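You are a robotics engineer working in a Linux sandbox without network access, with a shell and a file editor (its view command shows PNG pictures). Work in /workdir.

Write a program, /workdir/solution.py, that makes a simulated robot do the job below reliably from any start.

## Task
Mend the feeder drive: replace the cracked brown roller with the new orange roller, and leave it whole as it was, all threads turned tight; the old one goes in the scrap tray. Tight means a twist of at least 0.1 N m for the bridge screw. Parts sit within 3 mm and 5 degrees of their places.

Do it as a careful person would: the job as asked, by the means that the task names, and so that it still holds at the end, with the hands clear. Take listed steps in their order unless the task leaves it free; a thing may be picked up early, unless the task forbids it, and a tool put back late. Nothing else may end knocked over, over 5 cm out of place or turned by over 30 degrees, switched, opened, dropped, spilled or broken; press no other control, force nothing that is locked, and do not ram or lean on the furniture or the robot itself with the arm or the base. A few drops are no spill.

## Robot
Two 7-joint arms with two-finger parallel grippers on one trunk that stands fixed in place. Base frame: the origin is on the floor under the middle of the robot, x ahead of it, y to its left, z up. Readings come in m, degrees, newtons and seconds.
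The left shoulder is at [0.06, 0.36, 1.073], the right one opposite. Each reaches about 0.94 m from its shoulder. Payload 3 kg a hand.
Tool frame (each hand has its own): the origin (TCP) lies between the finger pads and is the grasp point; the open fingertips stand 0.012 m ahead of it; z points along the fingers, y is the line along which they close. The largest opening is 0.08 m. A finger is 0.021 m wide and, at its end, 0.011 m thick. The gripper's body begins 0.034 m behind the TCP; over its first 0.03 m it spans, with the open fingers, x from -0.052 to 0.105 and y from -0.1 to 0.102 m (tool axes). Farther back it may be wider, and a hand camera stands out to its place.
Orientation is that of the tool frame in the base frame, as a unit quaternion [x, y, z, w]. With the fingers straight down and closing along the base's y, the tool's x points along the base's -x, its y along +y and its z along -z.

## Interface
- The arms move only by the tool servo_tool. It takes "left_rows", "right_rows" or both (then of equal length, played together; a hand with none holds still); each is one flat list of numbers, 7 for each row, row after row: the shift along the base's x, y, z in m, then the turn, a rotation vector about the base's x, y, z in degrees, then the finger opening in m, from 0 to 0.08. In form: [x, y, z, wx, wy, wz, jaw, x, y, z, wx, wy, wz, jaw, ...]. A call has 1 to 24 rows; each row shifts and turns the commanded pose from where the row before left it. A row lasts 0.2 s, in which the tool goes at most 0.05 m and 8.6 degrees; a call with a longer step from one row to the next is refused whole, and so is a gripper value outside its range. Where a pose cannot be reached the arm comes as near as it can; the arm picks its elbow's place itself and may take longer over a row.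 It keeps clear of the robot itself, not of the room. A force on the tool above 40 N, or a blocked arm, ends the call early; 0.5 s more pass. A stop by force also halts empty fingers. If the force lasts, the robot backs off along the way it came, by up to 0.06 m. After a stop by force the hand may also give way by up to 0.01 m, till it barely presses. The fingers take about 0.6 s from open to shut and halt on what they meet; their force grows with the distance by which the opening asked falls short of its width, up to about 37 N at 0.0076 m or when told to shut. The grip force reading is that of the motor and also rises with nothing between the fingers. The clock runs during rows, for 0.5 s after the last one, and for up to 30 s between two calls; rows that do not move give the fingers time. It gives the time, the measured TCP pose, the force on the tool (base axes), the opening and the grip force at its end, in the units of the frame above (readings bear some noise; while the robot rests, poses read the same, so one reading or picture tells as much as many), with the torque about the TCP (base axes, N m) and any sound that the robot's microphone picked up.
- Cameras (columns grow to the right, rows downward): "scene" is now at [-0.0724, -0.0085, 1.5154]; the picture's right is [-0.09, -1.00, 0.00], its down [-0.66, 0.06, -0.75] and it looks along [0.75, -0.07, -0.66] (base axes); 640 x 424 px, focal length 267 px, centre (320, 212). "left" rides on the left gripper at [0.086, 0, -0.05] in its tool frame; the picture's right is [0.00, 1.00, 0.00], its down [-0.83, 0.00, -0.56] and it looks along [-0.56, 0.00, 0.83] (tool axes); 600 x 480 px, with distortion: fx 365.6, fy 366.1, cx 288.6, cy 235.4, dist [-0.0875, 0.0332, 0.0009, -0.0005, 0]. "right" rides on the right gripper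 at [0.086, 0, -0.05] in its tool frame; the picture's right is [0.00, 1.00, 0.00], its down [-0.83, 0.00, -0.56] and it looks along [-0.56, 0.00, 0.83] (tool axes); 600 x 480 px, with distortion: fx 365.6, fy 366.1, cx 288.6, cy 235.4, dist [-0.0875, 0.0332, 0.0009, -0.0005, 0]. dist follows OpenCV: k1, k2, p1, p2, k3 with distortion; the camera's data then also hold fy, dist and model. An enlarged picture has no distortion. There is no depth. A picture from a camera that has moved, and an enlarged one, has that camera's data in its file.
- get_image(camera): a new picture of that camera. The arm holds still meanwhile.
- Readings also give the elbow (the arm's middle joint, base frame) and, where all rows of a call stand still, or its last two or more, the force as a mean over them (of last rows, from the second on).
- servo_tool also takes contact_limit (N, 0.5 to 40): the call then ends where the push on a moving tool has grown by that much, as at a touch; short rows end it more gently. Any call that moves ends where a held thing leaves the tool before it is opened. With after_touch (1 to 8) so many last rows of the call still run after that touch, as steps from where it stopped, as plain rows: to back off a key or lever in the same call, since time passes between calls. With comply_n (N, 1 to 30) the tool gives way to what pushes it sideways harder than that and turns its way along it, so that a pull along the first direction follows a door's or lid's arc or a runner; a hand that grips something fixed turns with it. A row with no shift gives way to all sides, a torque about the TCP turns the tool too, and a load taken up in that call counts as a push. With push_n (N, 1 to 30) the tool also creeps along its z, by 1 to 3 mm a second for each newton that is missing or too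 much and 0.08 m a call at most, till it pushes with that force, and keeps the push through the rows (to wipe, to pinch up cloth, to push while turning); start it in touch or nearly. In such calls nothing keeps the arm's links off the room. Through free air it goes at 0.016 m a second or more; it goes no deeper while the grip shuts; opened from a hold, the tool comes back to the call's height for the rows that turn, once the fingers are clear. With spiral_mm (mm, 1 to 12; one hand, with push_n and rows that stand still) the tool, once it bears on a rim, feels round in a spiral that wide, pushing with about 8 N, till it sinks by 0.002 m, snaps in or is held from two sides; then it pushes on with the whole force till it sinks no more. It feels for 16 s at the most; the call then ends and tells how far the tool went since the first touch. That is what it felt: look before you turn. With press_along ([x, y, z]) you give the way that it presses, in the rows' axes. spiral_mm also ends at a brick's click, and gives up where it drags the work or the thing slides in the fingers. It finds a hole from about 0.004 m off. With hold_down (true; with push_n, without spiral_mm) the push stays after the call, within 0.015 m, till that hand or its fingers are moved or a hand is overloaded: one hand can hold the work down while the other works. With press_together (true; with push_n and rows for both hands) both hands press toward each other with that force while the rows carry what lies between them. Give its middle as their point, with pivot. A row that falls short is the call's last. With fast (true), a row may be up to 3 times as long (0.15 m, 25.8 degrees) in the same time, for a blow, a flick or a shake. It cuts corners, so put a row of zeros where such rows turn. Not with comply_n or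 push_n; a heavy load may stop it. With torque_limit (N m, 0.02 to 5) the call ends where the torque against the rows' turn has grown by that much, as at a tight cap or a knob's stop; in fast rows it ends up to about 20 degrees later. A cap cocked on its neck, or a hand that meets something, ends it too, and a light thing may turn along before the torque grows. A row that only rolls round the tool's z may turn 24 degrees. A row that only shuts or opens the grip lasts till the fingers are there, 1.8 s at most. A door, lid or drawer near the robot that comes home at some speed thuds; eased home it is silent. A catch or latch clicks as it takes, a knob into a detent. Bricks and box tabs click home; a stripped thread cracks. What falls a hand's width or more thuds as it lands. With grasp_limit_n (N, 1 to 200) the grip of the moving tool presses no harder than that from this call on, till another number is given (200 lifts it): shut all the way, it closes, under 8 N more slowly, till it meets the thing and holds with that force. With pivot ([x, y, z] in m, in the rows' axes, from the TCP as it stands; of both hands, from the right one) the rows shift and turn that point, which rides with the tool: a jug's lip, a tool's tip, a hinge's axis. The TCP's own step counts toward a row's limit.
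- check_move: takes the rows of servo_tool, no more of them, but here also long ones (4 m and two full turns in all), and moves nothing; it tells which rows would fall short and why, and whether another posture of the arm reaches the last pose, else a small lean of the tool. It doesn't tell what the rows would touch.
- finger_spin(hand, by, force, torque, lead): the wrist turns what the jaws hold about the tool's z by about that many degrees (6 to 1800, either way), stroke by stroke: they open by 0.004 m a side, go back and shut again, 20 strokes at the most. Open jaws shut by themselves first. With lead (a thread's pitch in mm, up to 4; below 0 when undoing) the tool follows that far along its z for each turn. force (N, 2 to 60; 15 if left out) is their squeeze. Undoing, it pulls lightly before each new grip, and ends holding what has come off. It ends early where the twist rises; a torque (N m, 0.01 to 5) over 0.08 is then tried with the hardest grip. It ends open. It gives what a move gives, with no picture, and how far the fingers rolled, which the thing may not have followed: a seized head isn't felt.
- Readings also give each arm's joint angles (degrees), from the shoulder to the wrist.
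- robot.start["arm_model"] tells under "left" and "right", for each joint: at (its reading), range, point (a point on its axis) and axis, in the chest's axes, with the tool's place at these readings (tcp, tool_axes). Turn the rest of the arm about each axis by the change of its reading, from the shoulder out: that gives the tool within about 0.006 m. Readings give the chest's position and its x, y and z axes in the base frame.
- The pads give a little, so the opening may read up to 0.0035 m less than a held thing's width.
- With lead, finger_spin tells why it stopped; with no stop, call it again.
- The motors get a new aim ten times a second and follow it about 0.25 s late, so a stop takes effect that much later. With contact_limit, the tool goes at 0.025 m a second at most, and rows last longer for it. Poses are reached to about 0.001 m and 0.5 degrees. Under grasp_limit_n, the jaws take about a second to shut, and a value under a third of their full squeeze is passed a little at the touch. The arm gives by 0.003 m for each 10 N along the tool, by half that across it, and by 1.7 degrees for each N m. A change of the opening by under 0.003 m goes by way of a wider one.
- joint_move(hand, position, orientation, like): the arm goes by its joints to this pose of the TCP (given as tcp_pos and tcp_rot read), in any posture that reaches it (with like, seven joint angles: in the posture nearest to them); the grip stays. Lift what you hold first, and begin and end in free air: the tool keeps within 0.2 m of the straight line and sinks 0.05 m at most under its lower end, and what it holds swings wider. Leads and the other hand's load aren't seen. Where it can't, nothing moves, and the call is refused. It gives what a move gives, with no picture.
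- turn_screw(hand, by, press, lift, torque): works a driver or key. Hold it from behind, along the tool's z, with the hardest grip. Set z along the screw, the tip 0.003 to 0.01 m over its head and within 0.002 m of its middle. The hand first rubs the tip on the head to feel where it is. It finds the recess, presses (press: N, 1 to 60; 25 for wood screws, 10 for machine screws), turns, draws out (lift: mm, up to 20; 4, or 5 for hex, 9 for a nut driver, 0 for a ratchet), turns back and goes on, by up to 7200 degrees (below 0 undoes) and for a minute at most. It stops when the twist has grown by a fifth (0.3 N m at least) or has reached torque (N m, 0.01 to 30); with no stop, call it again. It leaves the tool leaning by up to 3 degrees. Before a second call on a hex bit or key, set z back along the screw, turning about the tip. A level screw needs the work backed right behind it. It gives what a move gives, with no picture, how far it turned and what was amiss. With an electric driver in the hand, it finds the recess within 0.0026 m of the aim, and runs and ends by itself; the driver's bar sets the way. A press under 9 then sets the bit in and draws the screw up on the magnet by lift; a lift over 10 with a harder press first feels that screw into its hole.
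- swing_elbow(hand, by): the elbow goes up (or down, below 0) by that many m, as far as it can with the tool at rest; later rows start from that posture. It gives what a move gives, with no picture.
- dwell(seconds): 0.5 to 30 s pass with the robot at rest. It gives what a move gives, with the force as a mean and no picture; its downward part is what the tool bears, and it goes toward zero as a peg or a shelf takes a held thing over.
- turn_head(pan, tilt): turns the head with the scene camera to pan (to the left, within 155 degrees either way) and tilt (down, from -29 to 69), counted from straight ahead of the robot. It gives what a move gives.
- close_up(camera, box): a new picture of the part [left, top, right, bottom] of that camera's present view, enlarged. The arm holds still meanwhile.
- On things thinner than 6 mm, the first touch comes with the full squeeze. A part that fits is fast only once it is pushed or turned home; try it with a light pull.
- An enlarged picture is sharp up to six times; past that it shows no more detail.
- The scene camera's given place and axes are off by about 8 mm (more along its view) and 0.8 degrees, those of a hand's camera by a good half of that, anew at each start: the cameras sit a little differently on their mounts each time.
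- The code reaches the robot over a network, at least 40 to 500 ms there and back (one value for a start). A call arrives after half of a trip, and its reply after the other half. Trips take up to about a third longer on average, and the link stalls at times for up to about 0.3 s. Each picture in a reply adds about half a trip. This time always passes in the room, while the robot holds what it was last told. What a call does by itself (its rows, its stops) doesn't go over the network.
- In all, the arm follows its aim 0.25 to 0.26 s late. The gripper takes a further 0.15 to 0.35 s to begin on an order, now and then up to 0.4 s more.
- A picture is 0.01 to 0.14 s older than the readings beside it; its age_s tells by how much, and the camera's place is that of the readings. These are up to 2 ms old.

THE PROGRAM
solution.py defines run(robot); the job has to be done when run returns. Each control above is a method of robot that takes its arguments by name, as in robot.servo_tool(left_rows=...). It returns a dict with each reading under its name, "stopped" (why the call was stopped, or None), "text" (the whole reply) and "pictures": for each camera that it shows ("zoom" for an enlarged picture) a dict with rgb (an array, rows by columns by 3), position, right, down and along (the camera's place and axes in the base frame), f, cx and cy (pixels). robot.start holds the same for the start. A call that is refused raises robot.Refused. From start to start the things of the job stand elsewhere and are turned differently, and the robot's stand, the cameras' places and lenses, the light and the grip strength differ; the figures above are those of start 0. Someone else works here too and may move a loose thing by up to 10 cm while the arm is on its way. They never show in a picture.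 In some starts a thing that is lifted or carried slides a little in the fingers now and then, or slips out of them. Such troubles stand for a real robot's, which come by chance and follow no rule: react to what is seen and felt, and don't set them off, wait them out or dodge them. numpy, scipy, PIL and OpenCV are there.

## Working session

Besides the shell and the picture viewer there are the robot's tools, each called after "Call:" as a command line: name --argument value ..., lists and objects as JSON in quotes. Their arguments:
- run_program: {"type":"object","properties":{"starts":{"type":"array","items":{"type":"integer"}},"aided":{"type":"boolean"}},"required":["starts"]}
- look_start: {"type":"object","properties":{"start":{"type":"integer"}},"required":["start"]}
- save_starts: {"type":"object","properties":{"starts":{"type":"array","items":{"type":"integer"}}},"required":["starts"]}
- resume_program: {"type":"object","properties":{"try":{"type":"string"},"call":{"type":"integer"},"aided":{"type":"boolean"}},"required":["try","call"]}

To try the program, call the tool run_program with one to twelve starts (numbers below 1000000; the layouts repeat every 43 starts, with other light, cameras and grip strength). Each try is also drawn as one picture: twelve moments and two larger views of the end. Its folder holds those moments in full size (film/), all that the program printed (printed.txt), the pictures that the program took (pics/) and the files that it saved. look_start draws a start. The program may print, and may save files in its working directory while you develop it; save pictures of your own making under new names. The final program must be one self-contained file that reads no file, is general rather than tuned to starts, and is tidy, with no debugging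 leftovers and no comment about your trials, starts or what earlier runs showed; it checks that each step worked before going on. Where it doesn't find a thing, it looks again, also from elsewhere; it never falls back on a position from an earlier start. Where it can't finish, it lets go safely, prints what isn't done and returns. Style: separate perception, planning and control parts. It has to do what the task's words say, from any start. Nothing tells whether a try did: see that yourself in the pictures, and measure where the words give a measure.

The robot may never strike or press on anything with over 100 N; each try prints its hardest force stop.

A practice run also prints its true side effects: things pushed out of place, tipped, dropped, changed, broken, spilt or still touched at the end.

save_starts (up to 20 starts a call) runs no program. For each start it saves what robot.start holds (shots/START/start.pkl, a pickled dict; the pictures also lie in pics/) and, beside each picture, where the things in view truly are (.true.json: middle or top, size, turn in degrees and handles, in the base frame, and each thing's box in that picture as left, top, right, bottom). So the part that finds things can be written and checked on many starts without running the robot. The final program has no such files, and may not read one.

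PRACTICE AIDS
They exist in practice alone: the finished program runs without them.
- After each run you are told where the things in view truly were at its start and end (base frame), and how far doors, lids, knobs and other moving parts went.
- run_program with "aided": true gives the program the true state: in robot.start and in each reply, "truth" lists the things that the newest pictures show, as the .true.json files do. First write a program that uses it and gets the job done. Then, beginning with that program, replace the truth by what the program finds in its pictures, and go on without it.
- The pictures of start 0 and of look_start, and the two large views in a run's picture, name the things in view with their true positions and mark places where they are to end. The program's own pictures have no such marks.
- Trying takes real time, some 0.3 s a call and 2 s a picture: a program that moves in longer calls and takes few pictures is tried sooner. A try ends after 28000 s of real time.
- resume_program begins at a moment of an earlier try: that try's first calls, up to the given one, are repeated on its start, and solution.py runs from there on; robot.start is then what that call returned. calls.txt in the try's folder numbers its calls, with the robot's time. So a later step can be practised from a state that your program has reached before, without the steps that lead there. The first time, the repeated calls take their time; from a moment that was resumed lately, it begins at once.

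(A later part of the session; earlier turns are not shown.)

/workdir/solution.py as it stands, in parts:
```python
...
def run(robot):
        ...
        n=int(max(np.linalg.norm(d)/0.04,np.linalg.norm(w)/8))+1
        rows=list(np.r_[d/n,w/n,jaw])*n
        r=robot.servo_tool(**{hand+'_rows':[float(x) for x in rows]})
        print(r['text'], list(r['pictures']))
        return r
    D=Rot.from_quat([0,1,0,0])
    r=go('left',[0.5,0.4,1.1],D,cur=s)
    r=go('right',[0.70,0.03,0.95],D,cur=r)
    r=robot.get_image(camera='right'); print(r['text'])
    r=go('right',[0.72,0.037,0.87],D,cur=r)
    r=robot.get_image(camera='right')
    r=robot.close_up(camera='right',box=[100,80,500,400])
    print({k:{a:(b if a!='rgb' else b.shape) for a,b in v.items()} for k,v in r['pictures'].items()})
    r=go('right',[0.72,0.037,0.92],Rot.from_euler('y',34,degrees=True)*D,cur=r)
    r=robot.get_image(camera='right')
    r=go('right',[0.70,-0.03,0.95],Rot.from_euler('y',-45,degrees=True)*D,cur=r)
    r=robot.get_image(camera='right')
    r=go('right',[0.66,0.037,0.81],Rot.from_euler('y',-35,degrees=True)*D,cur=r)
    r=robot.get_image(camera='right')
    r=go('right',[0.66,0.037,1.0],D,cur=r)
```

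```bash
cd /workdir; ls -R runs/002_start2; head -c 5000 runs/002_start2/printed.txt; cat runs/002_start2/calls.txt
sed -i "s/r=robot.get_image(camera='right'); print(r\['text'\])/robot.get_image(camera='right')/; s/r=robot.get_image/robot.get_image/; s/r=robot.close_up(camera='right'/robot.close_up(camera='right'/" solution.py
```

```text
runs/002_start2:
calls.txt
film
film.png
pics
printed.txt
solution.py

runs/002_start2/film:
00_0s.png
01_0s.png
02_0s.png
03_0s.png
04_0s.png
05_0s.png
06_5s.png
07_5s.png
08_5s.png
09_5s.png
10_5s.png
11_5s.png

runs/002_start2/pics:
000_left.json
000_left.png
000_right.json
000_right.png
000_scene.json
000_scene.png
001_zoom.json
001_zoom.png
002_zoom.json
002_zoom.png
005_right.json
005_right.png
dict_keys(['stopped', 'text', 't', 'left_tcp_pos', 'left_tcp_rot', 'left_wrist_force', 'left_moment', 'left_finger_gap', 'left_grasp_force', 'left_joint angles', 'left_elbow', 'right_tcp_pos', 'right_tcp_rot', 'right_wrist_force', 'right_moment', 'right_finger_gap', 'right_grasp_force', 'right_joint angles', 'right_elbow', 'chest position', 'chest axes', 'head pan, tilt', 'truth', 'pictures', 'arm_model'])
{'left': {'at': [13.98, -2.49, 4.91, 123.44, 0.24, 59.04, 18.74], 'range': [[-164.0, 164.0], [-99.0, 99.0], [-164.0, 164.0], [6.0, 174.0], [-164.0, 164.0], [-33.0, 179.0], [-209.0, 119.0]], 'point': [[0.06, 0.36, 0.0], [0.06, 0.36, 0.0], [0.0467, 0.3633, 0.3157], [0.1246, 0.3366, 0.3193], [0.4765, 0.2167, 0.1925], [0.4765, 0.2167, 0.1925], [0.5599, 0.1884, 0.0855]], 'axis': [[0.0, 0.0, -1.0], [0.2416, 0.9704, 0.0], [0.0422, -0.0105, -0.9991], [0.3237, 0.9461, 0.0037], [-0.812, 0.2758, 0.5144], [0.3217, 0.9469, 0.0001], [-0.0001, 0.0, 1.0]], 'slides': [False, False, False, False, False, False, False], 'tcp': [0.5599, 0.1884, -0.0145], 'tool_axes':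 [[-1.0, 0.0003, -0.0001], [0.0003, 1.0, 0.0], [0.0001, 0.0, -1.0]]}, 'right': {'at': [5.75, -0.17, 4.28, 117.03, 0.01, 63.15, 10.04], 'range': [[-164.0, 164.0], [-99.0, 99.0], [-164.0, 164.0], [6.0, 174.0], [-164.0, 164.0], [-33.0, 179.0], [-209.0, 119.0]], 'point': [[0.06, -0.36, 0.0], [0.06, -0.36, 0.0], [0.059, -0.3601, 0.316], [0.1403, -0.3457, 0.3162], [0.5143, -0.2796, 0.2164], [0.5143, -0.2796, 0.2164], [0.601, -0.2643, 0.1094]], 'axis': [[0.0, 0.0, 1.0], [-0.1002, 0.995, 0.0], [-0.003, -0.0003, 1.0], [-0.1742, 0.9847, -0.0002], [0.8785, 0.1553, -0.4517], [-0.1741, 0.9847, 0.0], [0.0, 0.0, -1.0]], 'slides': [False, False, False, False, False, False, False], 'tcp': [0.601, -0.2643, 0.0094], 'tool_axes': [[-1.0, 0.0003, 0.0], [0.0003, 1.0, 0.0], [0.0, 0.0, -1.0]]}}
[{'name': 'feeder drive base', 'centre': [0.716, 0.037, 0.767], 'size': [0.22, 0.11, 0.055], 'yaw': -83.0, 'tilt': 0, 'foot_top_z': [0.74, 0.795]}, {'name': 'tape sprocket', 'centre': [0.713, 0.059, 0.772], 'size': [0.046, 0.046, 0.027], 'yaw': -83.0, 'tilt': 0, 'foot_top_z': [0.759, 0.786]}, {'name': 'new orange roller', 'centre': [0.629, -0.269, 0.749], 'size': [0.036, 0.036, 0.018], 'yaw': 97.0, 'tilt': 0, 'foot_top_z': [0.74, 0.758]}, {'name': 'brass spacer', 'centre': [0.719, 0.014, 0.781], 'size': [0.02, 0.02, 0.009], 'yaw': -83.0, 'tilt': 0, 'foot_top_z': [0.777, 0.786]}, {'name': 'steel bridge', 'centre': [0.716, 0.037, 0.797], 'size': [0.164, 0.024, 0.021], 'yaw': -83.0, 'tilt': 0, 'foot_top_z': [0.787, 0.808]}, {'name': 'bridge screw', 'centre': [0.707, 0.106, 0.789], 'size': [0.011, 0.011, 0.013], 'yaw': -83.0, 'tilt': 0, 'foot_top_z': [0.783, 0.796]}, {'name': 'bridge screw', 'centre': [0.725, -0.033, 0.789], 'size': [0.011, 0.011, 0.013], 'yaw': -83.0, 'tilt': 0, 'foot_top_z': [0.783, 0.796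]}, {'name': 'cracked brown roller', 'centre': [0.719, 0.014, 0.768], 'size': [0.036, 0.036, 0.018], 'yaw': -83.0, 'tilt': 0, 'foot_top_z': [0.759, 0.777]}, {'name': 'scrap', 'top': [0.8, 0.25, 0.744], 'size': [0.124, 0.094], 'yaw': -90.0}, {'name': 'cross screwdriver', 'centre': [0.782, -0.306, 0.846], 'size': [0.204, 0.034, 0.031], 'yaw': -107.0, 'tilt': 87, 'foot_top_z': [0.743, 0.949], 'handles': [[0.783, -0.302, 0.903]]}, {'name': 'scrap tray', 'centre': [0.8, 0.25, 0.755], 'size': [0.13, 0.1, 0.03], 'yaw': -90.0, 'tilt': 0, 'foot_top_z': [0.74, 0.77]}]
4.71 times; it has an f, cx and cy of its own
{'zoom': {'position': array([-0.0733,  0.002 ,  1.5132]), 'right': array([ 0.0229, -0.9997,  0.    ]), 'down': array([-0.6786, -0.0155, -0.7344]), 'along': array([ 0.7342,  0.0168, -0.6787]), 'f': 1252.2, 'cx': 272.9, 'cy': 504.1, 'age_s': 0.088, 'rgb': (424, 640, 3)}}
t: 2.3
left_tcp_pos: [0.4992, 0.4014, 1.1016]
left_tcp_rot: [0.0, 1.0, -0.001, 0.0]
left_wrist_force: [-0.6, 0.2, -1.0]
left_moment: [0.03, -0.05, 0.0]
left_finger_gap: 0.08
left_grasp_force: 0.1
left_joint angles: [3.5, -19.9, -8.3, 135.2, -2.9, 64.5, -3.1]
left_elbow: [0.0332, 0.374, 1.3964]
right_tcp_pos: [0.6019, -0.2633, 1.0828]
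right_tcp_rot: [0.0, 1.0, 0.001, 0.0]
right_wrist_force: [0.5, -0.2, 0.2]
right_moment: [0.02, -0.03, -0.03]
right_finger_gap: 0.0799
right_grasp_force: 0.1
right_joint angles: [5.7, -0.2, 4.3, 117.0, 0.0, 63.1, 10.1]
right_elbow: [0.14, -0.3472, 1.3898]
left joints allow a turn about the tool's z of: [250.0, -130.0]
chest position: [-0.0004, 0.0008, 1.0725]
chest axes: [[1.0, 0.0, 0.0], [0.0, 1.0, 0.0001], [0.0, -0.0001, 1.0]]
head pan, tilt: [1.3, 42.7] []
t: 4.7
left_tcp_pos: [0.4999, 0.3999, 1.0999]
left_tcp_rot: [0.0, 1.0, 0.0, 0.0]
left_wrist_force: [-0.6, 0.3, 0.5]
left_moment: [0.0, -0.01, 0.0]
left_finger_gap: 0.08
left_grasp_force: 0.1
left_joint angles: [3.5, -19.8, -8.1, 135.1, -3.0, 64.5, -2.8]
left_elbow: [0.0305, 0.3719, 1.3982]
right_tcp_pos: [0.6993, 0.0293, 0.9504]
right_tcp_rot: [0.001, 1.0, -0.001, -0.002]
right_wrist_force: [0.1, 0.1, 0.1]
right_moment: [0.02, 0.02, -0.02]
right_finger1 0.3 s close_up
2 0.5 s close_up
3 2.3 s servo_tool
4 4.7 s servo_tool
5 4.8 s get_image
```

Call:
run_program --starts '[2]' --aided true

```text
start 2: the program ran to its end; ended at 15 s after 15 calls; force stops 0; side effects: none; picture: runs/003_start2/film.png
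truly, at the start (base frame, m): feeder drive base middle [0.716, 0.037, 0.767], turned -83.0 degrees; tape sprocket middle [0.713, 0.059, 0.772], turned -83.0 degrees; new orange roller middle [0.629, -0.269, 0.749], turned 97.0 degrees; brass spacer middle [0.719, 0.014, 0.781], turned -83.0 degrees; steel bridge middle [0.716, 0.037, 0.797], turned -83.0 degrees; bridge screw middle [0.707, 0.106, 0.789], turned -83.0 degrees; bridge screw middle [0.725, -0.033, 0.789], turned -83.0 degrees; cracked brown roller middle [0.719, 0.014, 0.768], turned -83.0 degrees; scrap top [0.8, 0.25, 0.744], turned -90.0 degrees; cross screwdriver middle [0.782, -0.306, 0.846], turned -107.0 degrees; scrap tray middle [0.8, 0.25, 0.755], turned -90.0 degrees
truly, at the end (base frame, m): feeder drive base middle [0.716, 0.037, 0.767], turned -83.0 degrees; tape sprocket middle [0.713, 0.059, 0.772], turned -83.0 degrees; new orange roller middle [0.629, -0.269, 0.749], turned 97.0 degrees; brass spacer middle [0.719, 0.014, 0.781], turned -83.0 degrees; steel bridge middle [0.716, 0.037, 0.797], turned -83.0 degrees; bridge screw middle [0.707, 0.106, 0.789], turned -83.0 degrees; bridge screw middle [0.725, -0.033, 0.789], turned -83.0 degrees; cracked brown roller middle [0.719, 0.014, 0.768], turned -83.0 degrees; scrap top [0.8, 0.25, 0.744], turned -90.0 degrees; scrap tray middle [0.8, 0.25, 0.755], turned -90.0 degrees; cross screwdriver middle [0.782, -0.306, 0.846], turned -107.0 degrees; leaflet middle [1.053, -0.029, 0.873], turned -107.0 degrees
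, [0.0001, 1.0, -0.0001], [0.0001, 0.0001, 1.0]]
head pan, tilt: [1.3, 42.7] []
t: 10.2
left_tcp_pos: [0.4996, 0.4004, 1.0997]
left_tcp_rot: [0.0, 1.0, 0.0, 0.0]
left_wrist_force: [0.2, 0.4, 0.0]
left_moment: [-0.02, 0.0, -0.03]
left_finger_gap: 0.08
left_grasp_force: 0.1
left_joint angles: [3.5, -19.8, -8.1, 135.2, -3.0, 64.5, -2.9]
left_elbow: [0.0295, 0.3719, 1.3982]
right_tcp_pos: [0.6989, -0.0322, 0.9502]
right_tcp_rot: [0.0, 0.924, 0.001, 0.381]
right_wrist_force: [0.4, -0.3, -0.2]
right_moment: [0.01, 0.02, 0.0]
right_finger_gap: 0.0799
right_grasp_force: 0.1
right_joint angles: [52.6, 31.5, -30.8, 108.6, -57.4, 7.1, 86.4]
right_elbow: [0.2315, -0.2058, 1.3054]
right joints allow a turn about the tool's z of: [130.0, -300.0]
chest position: [-0.0004, 0.0008, 1.0725]
chest axes: [[1.0, 0.0, 0.0], [0.0, 1.0, 0.0001], [0.0, -0.0001, 1.0]]
head pan, tilt: [1.3, 42.7] []
t: 12.0
left_tcp_pos: [0.499, 0.4003, 1.1001]
left_tcp_rot: [0.0, 1.0, 0.0, 0.0]
left_wrist_force: [0.1, -0.4, -0.6]
left_moment: [0.0, 0.03, -0.01]
left_finger_gap: 0.08
left_grasp_force: 0.1
left_joint angles: [3.5, -19.8, -8.1, 135.2, -3.1, 64.5, -2.9]
left_elbow: [0.0295, 0.3719, 1.3982]
right_tcp_pos: [0.6604, 0.0383, 0.8103]
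right_tcp_rot: [0.004, 0.953, -0.002, 0.302]
right_wrist_force: [-0.1, -0.1, 1.0]
right_moment: [-0.02, 0.01, -0.01]
right_finger_gap: 0.0799
right_grasp_force: 0.1
right_joint angles: [50.1, 46.2, -20.1, 100.9, -47.5, 10.1, 85.2]
right_elbow: [0.2648, -0.1605, 1.2348]
right joints allow a turn about the tool's z of: [110.0, -300.0]
chest position: [-0.0005, 0.0009, 1.0725]
chest axes: [[1.0, 0.0, 0.0001], [0.0, 1.0, 0.0], [-0.0001, 0.0, 1.0]]
head pan, tilt: [1.3, 42.7] []
t: 14.5
left_tcp_pos: [0.4991, 0.4, 1.1001]
left_tcp_rot: [0.0, 1.0, 0.0, 0.0]
left_wrist_force: [0.3, 0.6, 0.7]
left_moment: [0.01, -0.01, -0.04]
left_finger_gap: 0.08
left_grasp_force: 0.0
left_joint angles: [3.5, -19.8, -8.1, 135.1, -3.0, 64.5, -2.9]
left_elbow: [0.0295, 0.3719, 1.3982]
right_tcp_pos: [0.6603, 0.0357, 0.9987]
right_tcp_rot: [-0.004, 1.0, 0.003, 0.0]
right_wrist_force: [-0.7, 0.3, -0.5]
right_moment: [0.02, -0.01, -0.02]
right_finger_gap: 0.0799
right_grasp_force: 0.1
right_joint angles: [22.6, 35.3, 14.5, 79.5, -8.8, 66.3, 37.5]
right_elbow: [0.2811, -0.2491, 1.2849]
right joints allow a turn about the tool's z of: [90.0, -260.0]
chest position: [-0.0005, 0.0009, 1.0725]
chest axes: [[1.0, 0.0, 0.0001], [0.0, 1.0, 0.0], [-0.0001, 0.0, 1.0]]
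head pan, tilt: [1.3, 42.7] []
```

```bash
cd /workdir; ls runs/003_start2/pics; cat > mont.py <<'EOF'
import sys
from PIL import Image, ImageDraw
# usage: mont.py out cols scale files...
out,cols,sc=sys.argv[1],int(sys.argv[2]),float(sys.argv[3])
fs=sys.argv[4:]
ims=[Image.open(f).convert('RGB') for f in fs]
w=int(max(i.width for i in ims)*sc);h=int(max(i.height for i in ims)*sc)
rows=(len(ims)+cols-1)//cols
W=Image.new('RGB',(cols*w,rows*h))
for k,(i,f) in enumerate(zip(ims,fs)):
    i=i.resize((int(i.width*sc),int(i.height*sc)),Image.LANCZOS)
    ImageDraw.Draw(i).text((3,3),'/'.join(f.split('/')[-3:]).replace('/pics',''),fill=(255,255,0))
    W.paste(i,((k%cols)*w,(k//cols)*h))
W.save(out)
EOF
python3 mont.py m.png 3 1 runs/003_start2/pics/0{01,02,05,07,08,10,12,14}*.png
```

```text
000_left.json
000_left.png
000_right.json
000_right.png
000_scene.json
000_scene.png
001_zoom.json
001_zoom.png
002_zoom.json
002_zoom.png
005_right.json
005_right.png
008_right.json
008_right.png
009_zoom.json
009_zoom.png
011_right.json
011_right.png
013_right.json
013_right.png
016_right.json
016_right.pngTraceback (most recent call last):
  File "/workdir/mont.py", line 6, in <module>
    ims=[Image.open(f).convert('RGB') for f in fs]
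         ~~~~~~~~~~^^^
    fp = builtins.open(filename, "rb")
FileNotFoundError: [Errno 2] No such file or directory: 'runs/003_start2/pics/007*.png'
```

View /workdir/m.png

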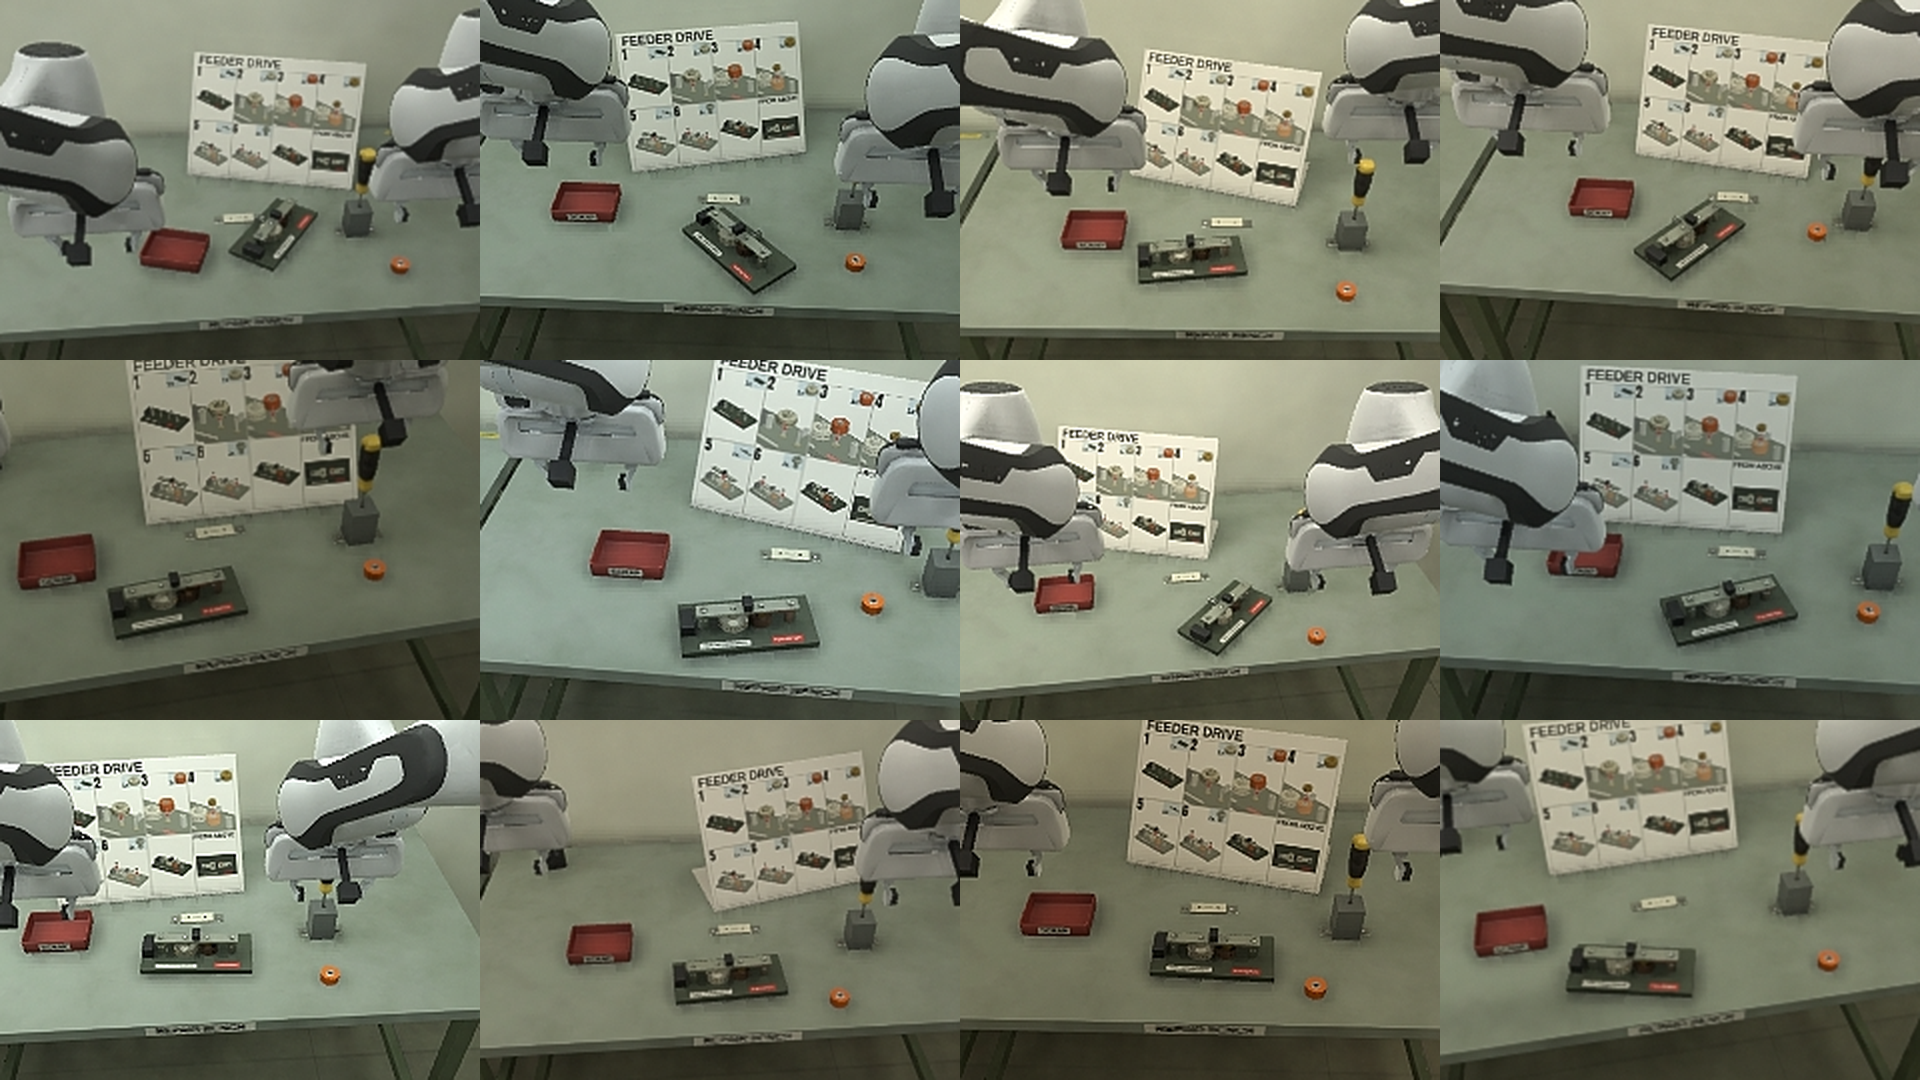

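```bash
cd /workdir; python3 mont.py m.png 3 1 $(ls runs/003_start2/pics/*.png | grep -v 000_)
```

```text
(no output)
```

View /workdir/m.png

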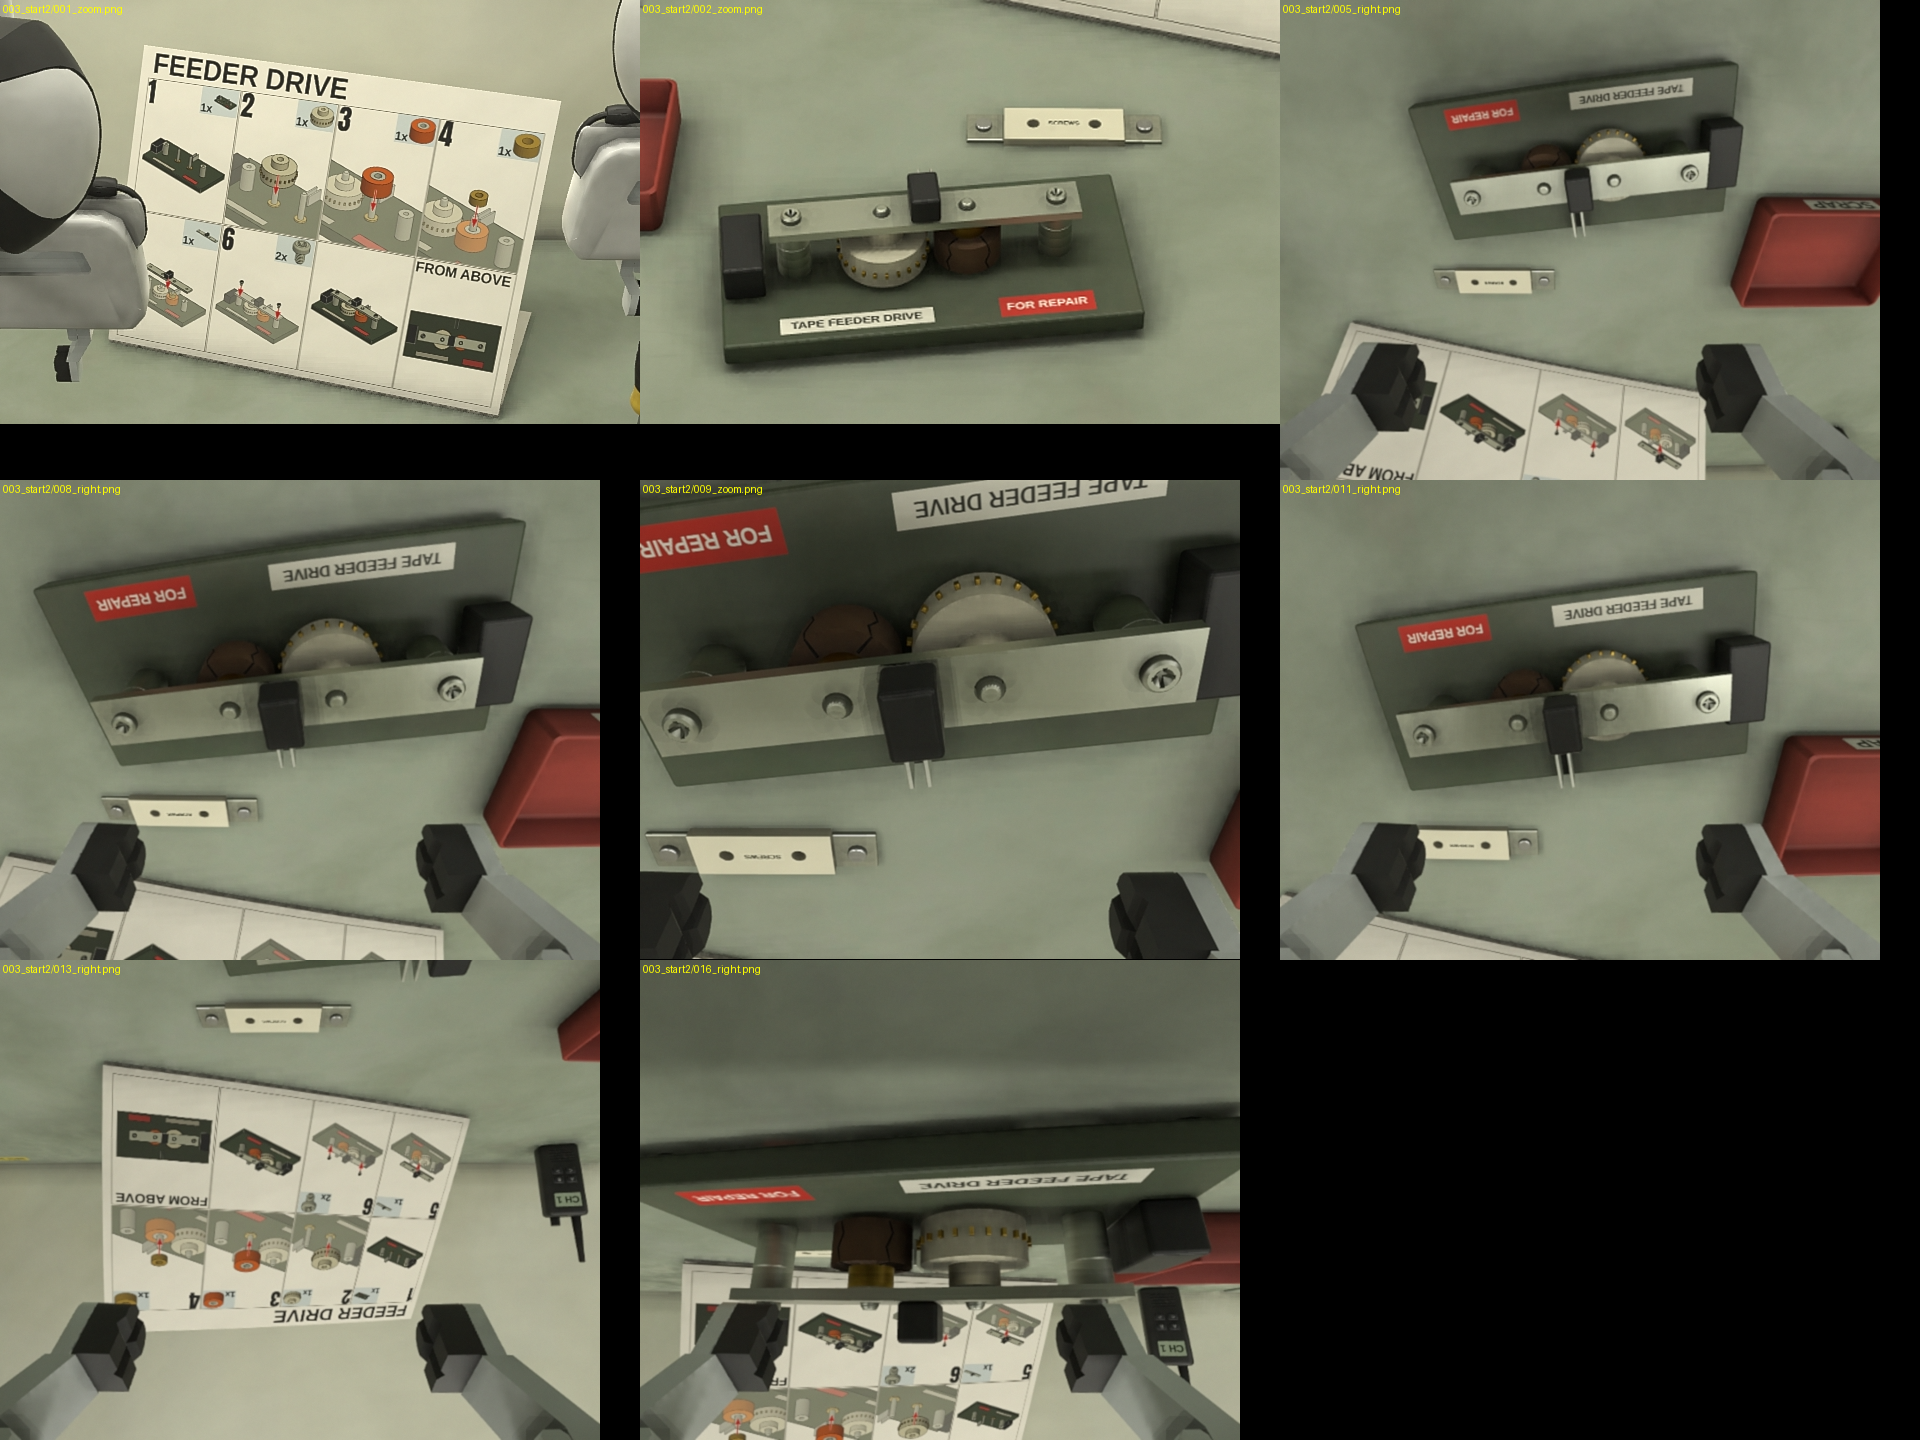

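```bash
cd /workdir; cat > reach.py <<'EOF'
import pickle,json,numpy as np
for s in range(20):
    th={}
    for c in ['scene','left','right']:
        for t in json.load(open(f'shots/{s}/pics/000_{c}.true.json'))['things']:
            th[t['name']]=t
    b=th['feeder drive base'];c=np.array(b['centre'][:2]);y=np.radians(b['yaw']);u=np.array([np.cos(y),np.sin(y)])
    R=np.array([.06,-.36]);L=np.array([.06,.36])
    f=lambda p:'R%.3f L%.3f'%(np.linalg.norm(p-R),np.linalg.norm(p-L))
    print(s,'scrA',f(c-.07*u),'| scrB',f(c+.07*u),'| knob',f(c),'| roller',f(c+.0225*u),'| tray',f(np.array(th['scrap tray']['centre'][:2])),'| new',f(np.array(th['new orange roller']['centre'][:2])), th.get('leaflet',{}).get('centre'))
import cv2
p=json.load(open('runs/003_start2/pics/002_zoom.json'))
for u,v in [(393,124),(454,124)]:
    d=np.array(p['along'])+np.array(p['right'])*(u-p['cx'])/p['f']+np.array(p['down'])*(v-p['cy'])/p['f']
    o=np.array(p['position']);print(o+d*(0.75-o[2])/d[2])
EOF
python3 reach.py
```

```text
0 scrA R0.747 L0.860 | scrB R0.837 L1.000 | knob R0.790 L0.930 | roller R0.805 L0.952 | tray R0.831 L0.782 | new R0.639 L1.002 None
1 scrA R0.818 L0.798 | scrB R0.682 L0.752 | knob R0.750 L0.772 | roller R0.728 L0.765 | tray R1.029 L0.792 | new R0.650 L0.885 None
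2 scrA R0.798 L0.695 | scrB R0.741 L0.772 | knob R0.767 L0.731 | roller R0.758 L0.744 | tray R0.959 L0.748 | new R0.576 L0.848 None
3 scrA R0.737 L0.642 | scrB R0.778 L0.777 | knob R0.755 L0.709 | roller R0.762 L0.731 | tray R0.959 L0.748 | new R0.688 L0.885 None
4 scrA R0.712 L0.688 | scrB R0.657 L0.774 | knob R0.682 L0.729 | roller R0.673 L0.743 | tray R0.899 L0.769 | new R0.615 L0.975 [0.977, -0.227, 0.873]
5 scrA R0.733 L0.630 | scrB R0.682 L0.722 | knob R0.704 L0.674 | roller R0.696 L0.689 | tray R0.959 L0.748 | new R0.682 L0.852 None
6 scrA R0.671 L0.787 | scrB R0.739 L0.926 | knob R0.702 L0.856 | roller R0.713 L0.879 | tray R0.968 L0.806 | new R0.586 L0.920 None
7 scrA R0.713 L0.672 | scrB R0.697 L0.786 | knob R0.702 L0.728 | roller R0.699 L0.746 | tray R0.959 L0.748 | new R0.631 L0.888 None
8 scrA R0.837 L0.764 | scrB R0.766 L0.819 | knob R0.799 L0.789 | roller R0.788 L0.798 | tray R1.029 L0.792 | new R0.637 L0.871 None
9 scrA R0.756 L0.752 | scrB R0.706 L0.833 | knob R0.728 L0.790 | roller R0.721 L0.803 | tray R0.968 L0.806 | new R0.602 L0.869 None
10 scrA R0.809 L0.746 | scrB R0.738 L0.805 | knob R0.771 L0.773 | roller R0.760 L0.783 | tray R1.029 L0.792 | new R0.633 L0.812 None
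11 scrA R0.715 L0.711 | scrB R0.622 L0.759 | knob R0.666 L0.732 | roller R0.652 L0.740 | tray R0.899 L0.769 | new R0.555 L0.950 None
12 scrA R0.846 L0.795 | scrB R0.735 L0.799 | knob R0.789 L0.794 | roller R0.772 L0.795 | tray R0.959 L0.748 | new R0.653 L0.828 None
13 scrA R0.743 L0.692 | scrB R0.716 L0.795 | knob R0.727 L0.742 | roller R0.723 L0.759 | tray R0.959 L0.748 | new R0.617 L0.891 None
14 scrA R0.716 L0.727 | scrB R0.720 L0.847 | knob R0.714 L0.786 | roller R0.715 L0.806 | tray R0.928 L0.757 | new R0.716 L0.925 None
15 scrA R0.846 L0.860 | scrB R0.736 L0.859 | knob R0.790 L0.856 | roller R0.772 L0.856 | tray R0.968 L0.806 | new R0.658 L0.909 None
16 scrA R0.818 L0.737 | scrB R0.703 L0.742 | knob R0.759 L0.736 | roller R0.741 L0.737 | tray R0.998 L0.798 | new R0.747 L0.940 None
17 scrA R0.751 L0.835 | scrB R0.801 L0.967 | knob R0.774 L0.901 | roller R0.782 L0.922 | tray R0.773 L0.663 | new R0.599 L0.863 None
18 scrA R0.791 L0.796 | scrB R0.756 L0.883 | knob R0.771 L0.838 | roller R0.765 L0.852 | tray R0.940 L0.817 | new R0.636 L0.754 None
19 scrA R0.703 L0.703 | scrB R0.654 L0.793 | knob R0.675 L0.746 | roller R0.668 L0.761 | tray R0.959 L0.748 | new R0.551 L0.819 None
[ 0.82441386 -0.01939392  0.75      ]
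[ 0.82521262 -0.05441647  0.75      ]
```

```bash
mkdir -p /workdir/dev; cd /workdir; cat > dev/xlib.py <<'EOF'
import numpy as np, cv2, pickle
from scipy.spatial.transform import Rotation as Rot
np.set_printoptions(precision=4,suppress=True,linewidth=150)
DOWN=Rot.from_quat([0,1,0,0])
def down(yaw=0,tilt=0):
    return Rot.from_euler('z',yaw,degrees=True)*Rot.from_euler('y',tilt,degrees=True)*DOWN
class X:
    def __init__(s,robot):
        s.r=robot; s.cur=dict(robot.start); s.jaw={h:min(.08,max(0,robot.start[h+'_finger_gap'])) for h in('left','right')}
        s.truth={}; s.upd(robot.start); s.log=[]
    def upd(s,r):
        s.cur.update(r)
        if 'truth' in r:
            s.tl=r['truth']
            for t in r['truth']: s.truth[t['name']]=t
        return r
    def pos(s,h): return np.array(s.cur[h+'_tcp_pos'])
    def rot(s,h): return Rot.from_quat(s.cur[h+'_tcp_rot'])
    def say(s,h,tag,r):
        extra=[l for l in r['text'].split('\n') if not l.startswith(('left_','right_','chest','head','t:','left joints','right joints','truth'))]
        print(tag,'t=%.1f'%r.get('t',-1),s.pos(h),'tilt',np.round(s.rot(h).apply([0,0,1])[:2]*57.3,2),'F',r.get(h+'_wrist_force'),'M',r.get(h+'_moment'),'gap',r.get(h+'_finger_gap'),r.get(h+'_grasp_force'),r['stopped'] or '',' | '.join(extra))
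    def rows(s,h,rows,tag='rows',**k):
        r=s.upd(s.r.servo_tool(**{h+'_rows':[float(x) for x in np.ravel(rows)]},**k)); s.say(h,tag,r); return r
    def go(s,h,p=None,R=None,jaw=None,step=0.04,hold=1,tag='go',**k):
        if jaw is not None: s.jaw[h]=jaw
        d=np.zeros(3) if p is None else np.array(p)-s.pos(h)
        w=np.zeros(3) if R is None else np.degrees((R*s.rot(h).inv()).as_rotvec())
        n=int(max(np.linalg.norm(d)/step,np.linalg.norm(w)/8))+1
        rows=[np.r_[d/n,w/n,s.jaw[h]]]*n+[np.r_[np.zeros(6),s.jaw[h]]]*hold
        while rows:
            r=s.rows(h,rows[:24],tag,**k); rows=rows[24:]
            if r['stopped']: break
        return r
    def by(s,h,d,**k): return s.go(h,s.pos(h)+d,**k)
    def grip(s,h,jaw,**k):
        s.jaw[h]=jaw; return s.rows(h,[np.r_[np.zeros(6),jaw]]*2,'grip',**k)
    def call(s,name,h,**k):
        r=s.upd(getattr(s.r,name)(hand=h,**k)); s.say(h,name,r); return r
    def pic(s,c,box=None):
        r=s.r.get_image(camera=c) if box is None else s.r.close_up(camera=c,box=[float(b) for b in box])
        s.upd(r); p=list(r['pictures'].values())[0]
        return p
    def proj(s,c,P):
        if c=='scene':
            p=s.r.start['pictures']['scene']
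            v=np.array(P)-p['position']; z=v@p['along']
            return np.array([v@p['right']/z*p['f']+p['cx'],v@p['down']/z*p['f']+p['cy']])
        v=s.rot(c).inv().apply(np.array(P)-s.pos(c))-[.086,0,-.05]
        z=v@[-.562,0,.827]
        return np.array([v[1]/z*365.6+288.6,v@[-.827,0,-.562]/z*366+235.4])
    def zoom(s,c,P,w=100):
        u,v=s.proj(c,P); W,H=(640,424) if c=='scene' else (600,480); h=w*H/W
        u=np.clip(u,w/2,W-w/2); v=np.clip(v,h/2,H-h/2)
        return s.pic(c,[u-w/2,v-h/2,u+w/2,v+h/2])
    def show(s,*names):
        for t in s.tl:
            if any(n in t['name'] for n in names): print('   ',t['name'],t.get('centre'),t.get('yaw'),t.get('tilt'),t.get('foot_top_z'))
EOF
cat > dev/x.sh <<'EOF'
#!/bin/bash
cat /workdir/dev/xlib.py - > /workdir/solution.py
EOF
chmod +x dev/x.sh
dev/x.sh <<'EOF'
def run(robot):
    x=X(robot); h='right'
    b=x.truth['feeder drive base']; c=np.array(b['centre']); yaw=b['yaw']
    sd=np.array(x.truth['cross screwdriver']['handles'][0])
    x.zoom('scene',sd+[0,0,-.05],100)
    x.go('left',[0.45,0.42,1.1],DOWN)
    x.go(h,[sd[0]-.06,sd[1],1.02],DOWN); x.pic(h); x.zoom(h,sd+[0,0,.03],150)
    x.go(h,[sd[0]-.1,sd[1],.92],down(0,-30)); x.pic(h)
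    x.go(h,[sd[0]-.13,sd[1]+.03,.83],down(0,0)); x.pic(h)
    x.go(h,[c[0]-.05,c[1]-.1,.95],DOWN)
    print(robot.check_move(right_rows=[.02,.01,0,0,0,0,.08]*10)['text'])
    x.go(h,[c[0],c[1],.86],down(yaw+90),jaw=.04)
    x.go(h,[c[0],c[1],.806],down(yaw+90),step=.02,contact_limit=5)
    x.pic(h)
    x.grip(h,0)
    x.pic(h)
    for i in range(3):
        x.by(h,[-.01,-.01,0],step=.005,hold=0); 
    x.pic('scene'); x.show('base')
    x.go(h,None,down(yaw+110),hold=0)
    x.pic('scene'); x.show('base')
    for i in range(3):
        x.by(h,[0,0,.005],step=.005,hold=3); 
    x.pic('scene'); x.show('base')
    x.by(h,[0,0,-.015],step=.005,hold=3); 
    x.grip(h,.04)
    x.by(h,[0,0,.1])
    x.pic('scene'); x.show('base')
EOF
```

```text
(no output)
```

Call:
run_program --starts '[2]' --aided true

```text
start 2: the program ran to its end; ended at 33 s after 30 calls; force stops 0; side effects: none; picture: runs/004_start2/film.png
truly, at the start (base frame, m): feeder drive base middle [0.716, 0.037, 0.767], turned -83.0 degrees; tape sprocket middle [0.713, 0.059, 0.772], turned -83.0 degrees; new orange roller middle [0.629, -0.269, 0.749], turned 97.0 degrees; brass spacer middle [0.719, 0.014, 0.781], turned -83.0 degrees; steel bridge middle [0.716, 0.037, 0.797], turned -83.0 degrees; bridge screw middle [0.707, 0.106, 0.789], turned -83.0 degrees; bridge screw middle [0.725, -0.033, 0.789], turned -83.0 degrees; cracked brown roller middle [0.719, 0.014, 0.768], turned -83.0 degrees; scrap top [0.8, 0.25, 0.744], turned -90.0 degrees; cross screwdriver middle [0.782, -0.306, 0.846], turned -107.0 degrees; scrap tray middle [0.8, 0.25, 0.755], turned -90.0 degrees
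truly, at the end (base frame, m): feeder drive base middle [0.687, 0.007, 0.767], turned -63.0 degrees; tape sprocket middle [0.677, 0.027, 0.772], turned -63.0 degrees; new orange roller middle [0.629, -0.269, 0.749], turned 97.0 degrees; brass spacer middle [0.697, -0.013, 0.781], turned -63.0 degrees; steel bridge middle [0.687, 0.007, 0.797], turned -63.0 degrees; bridge screw middle [0.655, 0.069, 0.789], turned -63.0 degrees; bridge screw middle [0.719, -0.056, 0.789], turned -63.0 degrees; cracked brown roller middle [0.697, -0.013, 0.768], turned -63.0 degrees; scrap top [0.8, 0.25, 0.744], turned -90.0 degrees; scrap tray middle [0.8, 0.25, 0.755], turned -90.0 degrees; cross screwdriver middle [0.782, -0.306, 0.846], turned -107.0 degrees; leaflet middle [1.053, -0.029, 0.873], turned -107.0 degrees
.3021  0.9224] tilt [28.67 -0.14] F [-0.1, 0.3, -1.0] M [0.01, -0.04, 0.03] gap 0.0799 0.1  
go t=7.6 [ 0.6531 -0.2712  0.8298] tilt [-0.11  0.  ] F [-0.5, -1.0, -0.3] M [0.01, 0.02, -0.02] gap 0.0799 0.1  
go t=9.9 [ 0.6673 -0.0634  0.9496] tilt [0. 0.] F [0.8, -0.2, -0.1] M [0.04, -0.02, 0.01] gap 0.0799 0.1  
right hand would fall short: row 6, 7, 8, 9, 10 (row 6: the arm is stretched; short by 0.006 m and 0.0 degrees; no clear posture reaches the last pose from here)
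go t=11.8 [0.7141 0.036  0.8605] tilt [0.46 0.03] F [0.0, -0.3, 0.6] M [-0.01, 0.04, -0.02] gap 0.0401 0.2  
go t=14.9 [0.7171 0.036  0.806 ] tilt [-0.34 -0.02] F [-0.1, -0.3, -0.2] M [0.0, -0.01, 0.03] gap 0.0401 0.1 stopped in row 4 (right hand): the force on the tool changed by as much as was asked; the commanded pose now lies on the row's line, as far along as the tool got stopped in row 4 (right hand): the force on the tool changed by as much as was asked; the commanded pose now lies on the row's line, as far along as the tool got
grip t=16.5 [0.717  0.0361 0.8061] tilt [-0.34 -0.02] F [0.4, 0.0, 0.5] M [0.01, 0.01, -0.02] gap 0.0156 43.1  
go t=17.8 [0.7071 0.0278 0.8071] tilt [-0.24  0.1 ] F [4.9, 6.1, 0.5] M [0.04, 0.07, 0.01] gap 0.0156 43.3  
go t=19.0 [0.6976 0.0189 0.8082] tilt [-0.24  0.1 ] F [5.3, 5.9, 1.2] M [0.13, 0.04, -0.01] gap 0.0157 42.6  
go t=20.2 [0.6875 0.008  0.8067] tilt [-0.01  0.11] F [3.5, 4.3, 0.3] M [0.18, 0.1, 0.18] gap 0.0157 43.7  
    feeder drive base [0.688, 0.009, 0.767] -83.0 0 [0.74, 0.795]
go t=21.8 [0.6862 0.0061 0.8074] tilt [-0.31 -0.19] F [-1.3, 0.2, 0.0] M [0.01, 0.05, -0.94] gap 0.0189 43.0  
    feeder drive base [0.687, 0.007, 0.767] -74.0 0 [0.74, 0.795]
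go t=23.5 [0.6859 0.0061 0.8079] tilt [-0.42 -0.22] F [1.5, 0.5, -11.0] M [0.21, 0.06, -0.3] gap 0.0157 42.4  
go t=25.1 [0.6867 0.0078 0.8122] tilt [-0.36 -0.44] F [0.5, -0.3, -15.2] M [-0.05, -0.01, 0.0] gap 0.0156 43.0  
go t=26.7 [0.6868 0.0057 0.8217] tilt [-0.36 -0.44] F [-0.3, 0.7, -15.0] M [-0.09, -0.01, 0.01] gap 0.0156 43.0  
    feeder drive base [0.688, 0.007, 0.781] -63.0 0 [0.753, 0.809]
go t=28.8 [0.687  0.0058 0.8078] tilt [-0.39 -0.33] F [3.0, -1.3, -9.6] M [0.05, 0.08, 0.03] gap 0.0156 43.1  
grip t=31.1 [0.6865 0.0057 0.808 ] tilt [-0.39 -0.33] F [-0.9, -0.1, 0.6] M [0.0, 0.0, 0.0] gap 0.0398 0.0  
go t=32.5 [0.6881 0.0063 0.9089] tilt [-0.39 -0.33] F [0.0, 0.1, -0.3] M [0.03, 0.01, 0.02] gap 0.0398 0.0  
    feeder drive base [0.687, 0.007, 0.767] -63.0 0 [0.74, 0.795]
```

```bash
cd /workdir; d=$(ls -d runs/* | tail -1); cat $d/printed.txt | cut -c1-330; python3 mont.py m.png 3 1 $(ls $d/pics/*.png | grep -v 000_ | head -6)
```

```text
go t=2.3 [0.4489 0.4209 1.1017] tilt [0. 0.] F [0.5, 0.6, 0.7] M [-0.02, 0.02, -0.04] gap 0.08 0.0  
go t=3.9 [ 0.7219 -0.3027  1.0182] tilt [-0.11  0.11] F [0.5, 0.3, -0.4] M [0.01, 0.0, -0.03] gap 0.0799 0.0  
go t=5.8 [ 0.6835 -0.3021  0.9224] tilt [28.67 -0.14] F [-0.1, 0.3, -1.0] M [0.01, -0.04, 0.03] gap 0.0799 0.1  
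go t=7.6 [ 0.6531 -0.2712  0.8298] tilt [-0.11  0.  ] F [-0.5, -1.0, -0.3] M [0.01, 0.02, -0.02] gap 0.0799 0.1  
go t=9.9 [ 0.6673 -0.0634  0.9496] tilt [0. 0.] F [0.8, -0.2, -0.1] M [0.04, -0.02, 0.01] gap 0.0799 0.1  
right hand would fall short: row 6, 7, 8, 9, 10 (row 6: the arm is stretched; short by 0.006 m and 0.0 degrees; no clear posture reaches the last pose from here)
go t=11.8 [0.7141 0.036  0.8605] tilt [0.46 0.03] F [0.0, -0.3, 0.6] M [-0.01, 0.04, -0.02] gap 0.0401 0.2  
go t=14.9 [0.7171 0.036  0.806 ] tilt [-0.34 -0.02] F [-0.1, -0.3, -0.2] M [0.0, -0.01, 0.03] gap 0.0401 0.1 stopped in row 4 (right hand): the force on the tool changed by as much as was asked; the commanded pose now lies on the row's line, as far along as the tool got stopped in row 4 (right hand): the force on the tool change
grip t=16.5 [0.717  0.0361 0.8061] tilt [-0.34 -0.02] F [0.4, 0.0, 0.5] M [0.01, 0.01, -0.02] gap 0.0156 43.1  
go t=17.8 [0.7071 0.0278 0.8071] tilt [-0.24  0.1 ] F [4.9, 6.1, 0.5] M [0.04, 0.07, 0.01] gap 0.0156 43.3  
go t=19.0 [0.6976 0.0189 0.8082] tilt [-0.24  0.1 ] F [5.3, 5.9, 1.2] M [0.13, 0.04, -0.01] gap 0.0157 42.6  
go t=20.2 [0.6875 0.008  0.8067] tilt [-0.01  0.11] F [3.5, 4.3, 0.3] M [0.18, 0.1, 0.18] gap 0.0157 43.7  
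    feeder drive base [0.688, 0.009, 0.767] -83.0 0 [0.74, 0.795]
go t=21.8 [0.6862 0.0061 0.8074] tilt [-0.31 -0.19] F [-1.3, 0.2, 0.0] M [0.01, 0.05, -0.94] gap 0.0189 43.0  
    feeder drive base [0.687, 0.007, 0.767] -74.0 0 [0.74, 0.795]
go t=23.5 [0.6859 0.0061 0.8079] tilt [-0.42 -0.22] F [1.5, 0.5, -11.0] M [0.21, 0.06, -0.3] gap 0.0157 42.4  
go t=25.1 [0.6867 0.0078 0.8122] tilt [-0.36 -0.44] F [0.5, -0.3, -15.2] M [-0.05, -0.01, 0.0] gap 0.0156 43.0  
go t=26.7 [0.6868 0.0057 0.8217] tilt [-0.36 -0.44] F [-0.3, 0.7, -15.0] M [-0.09, -0.01, 0.01] gap 0.0156 43.0  
    feeder drive base [0.688, 0.007, 0.781] -63.0 0 [0.753, 0.809]
go t=28.8 [0.687  0.0058 0.8078] tilt [-0.39 -0.33] F [3.0, -1.3, -9.6] M [0.05, 0.08, 0.03] gap 0.0156 43.1  
grip t=31.1 [0.6865 0.0057 0.808 ] tilt [-0.39 -0.33] F [-0.9, -0.1, 0.6] M [0.0, 0.0, 0.0] gap 0.0398 0.0  
go t=32.5 [0.6881 0.0063 0.9089] tilt [-0.39 -0.33] F [0.0, 0.1, -0.3] M [0.03, 0.01, 0.02] gap 0.0398 0.0  
    feeder drive base [0.687, 0.007, 0.767] -63.0 0 [0.74, 0.795]
```

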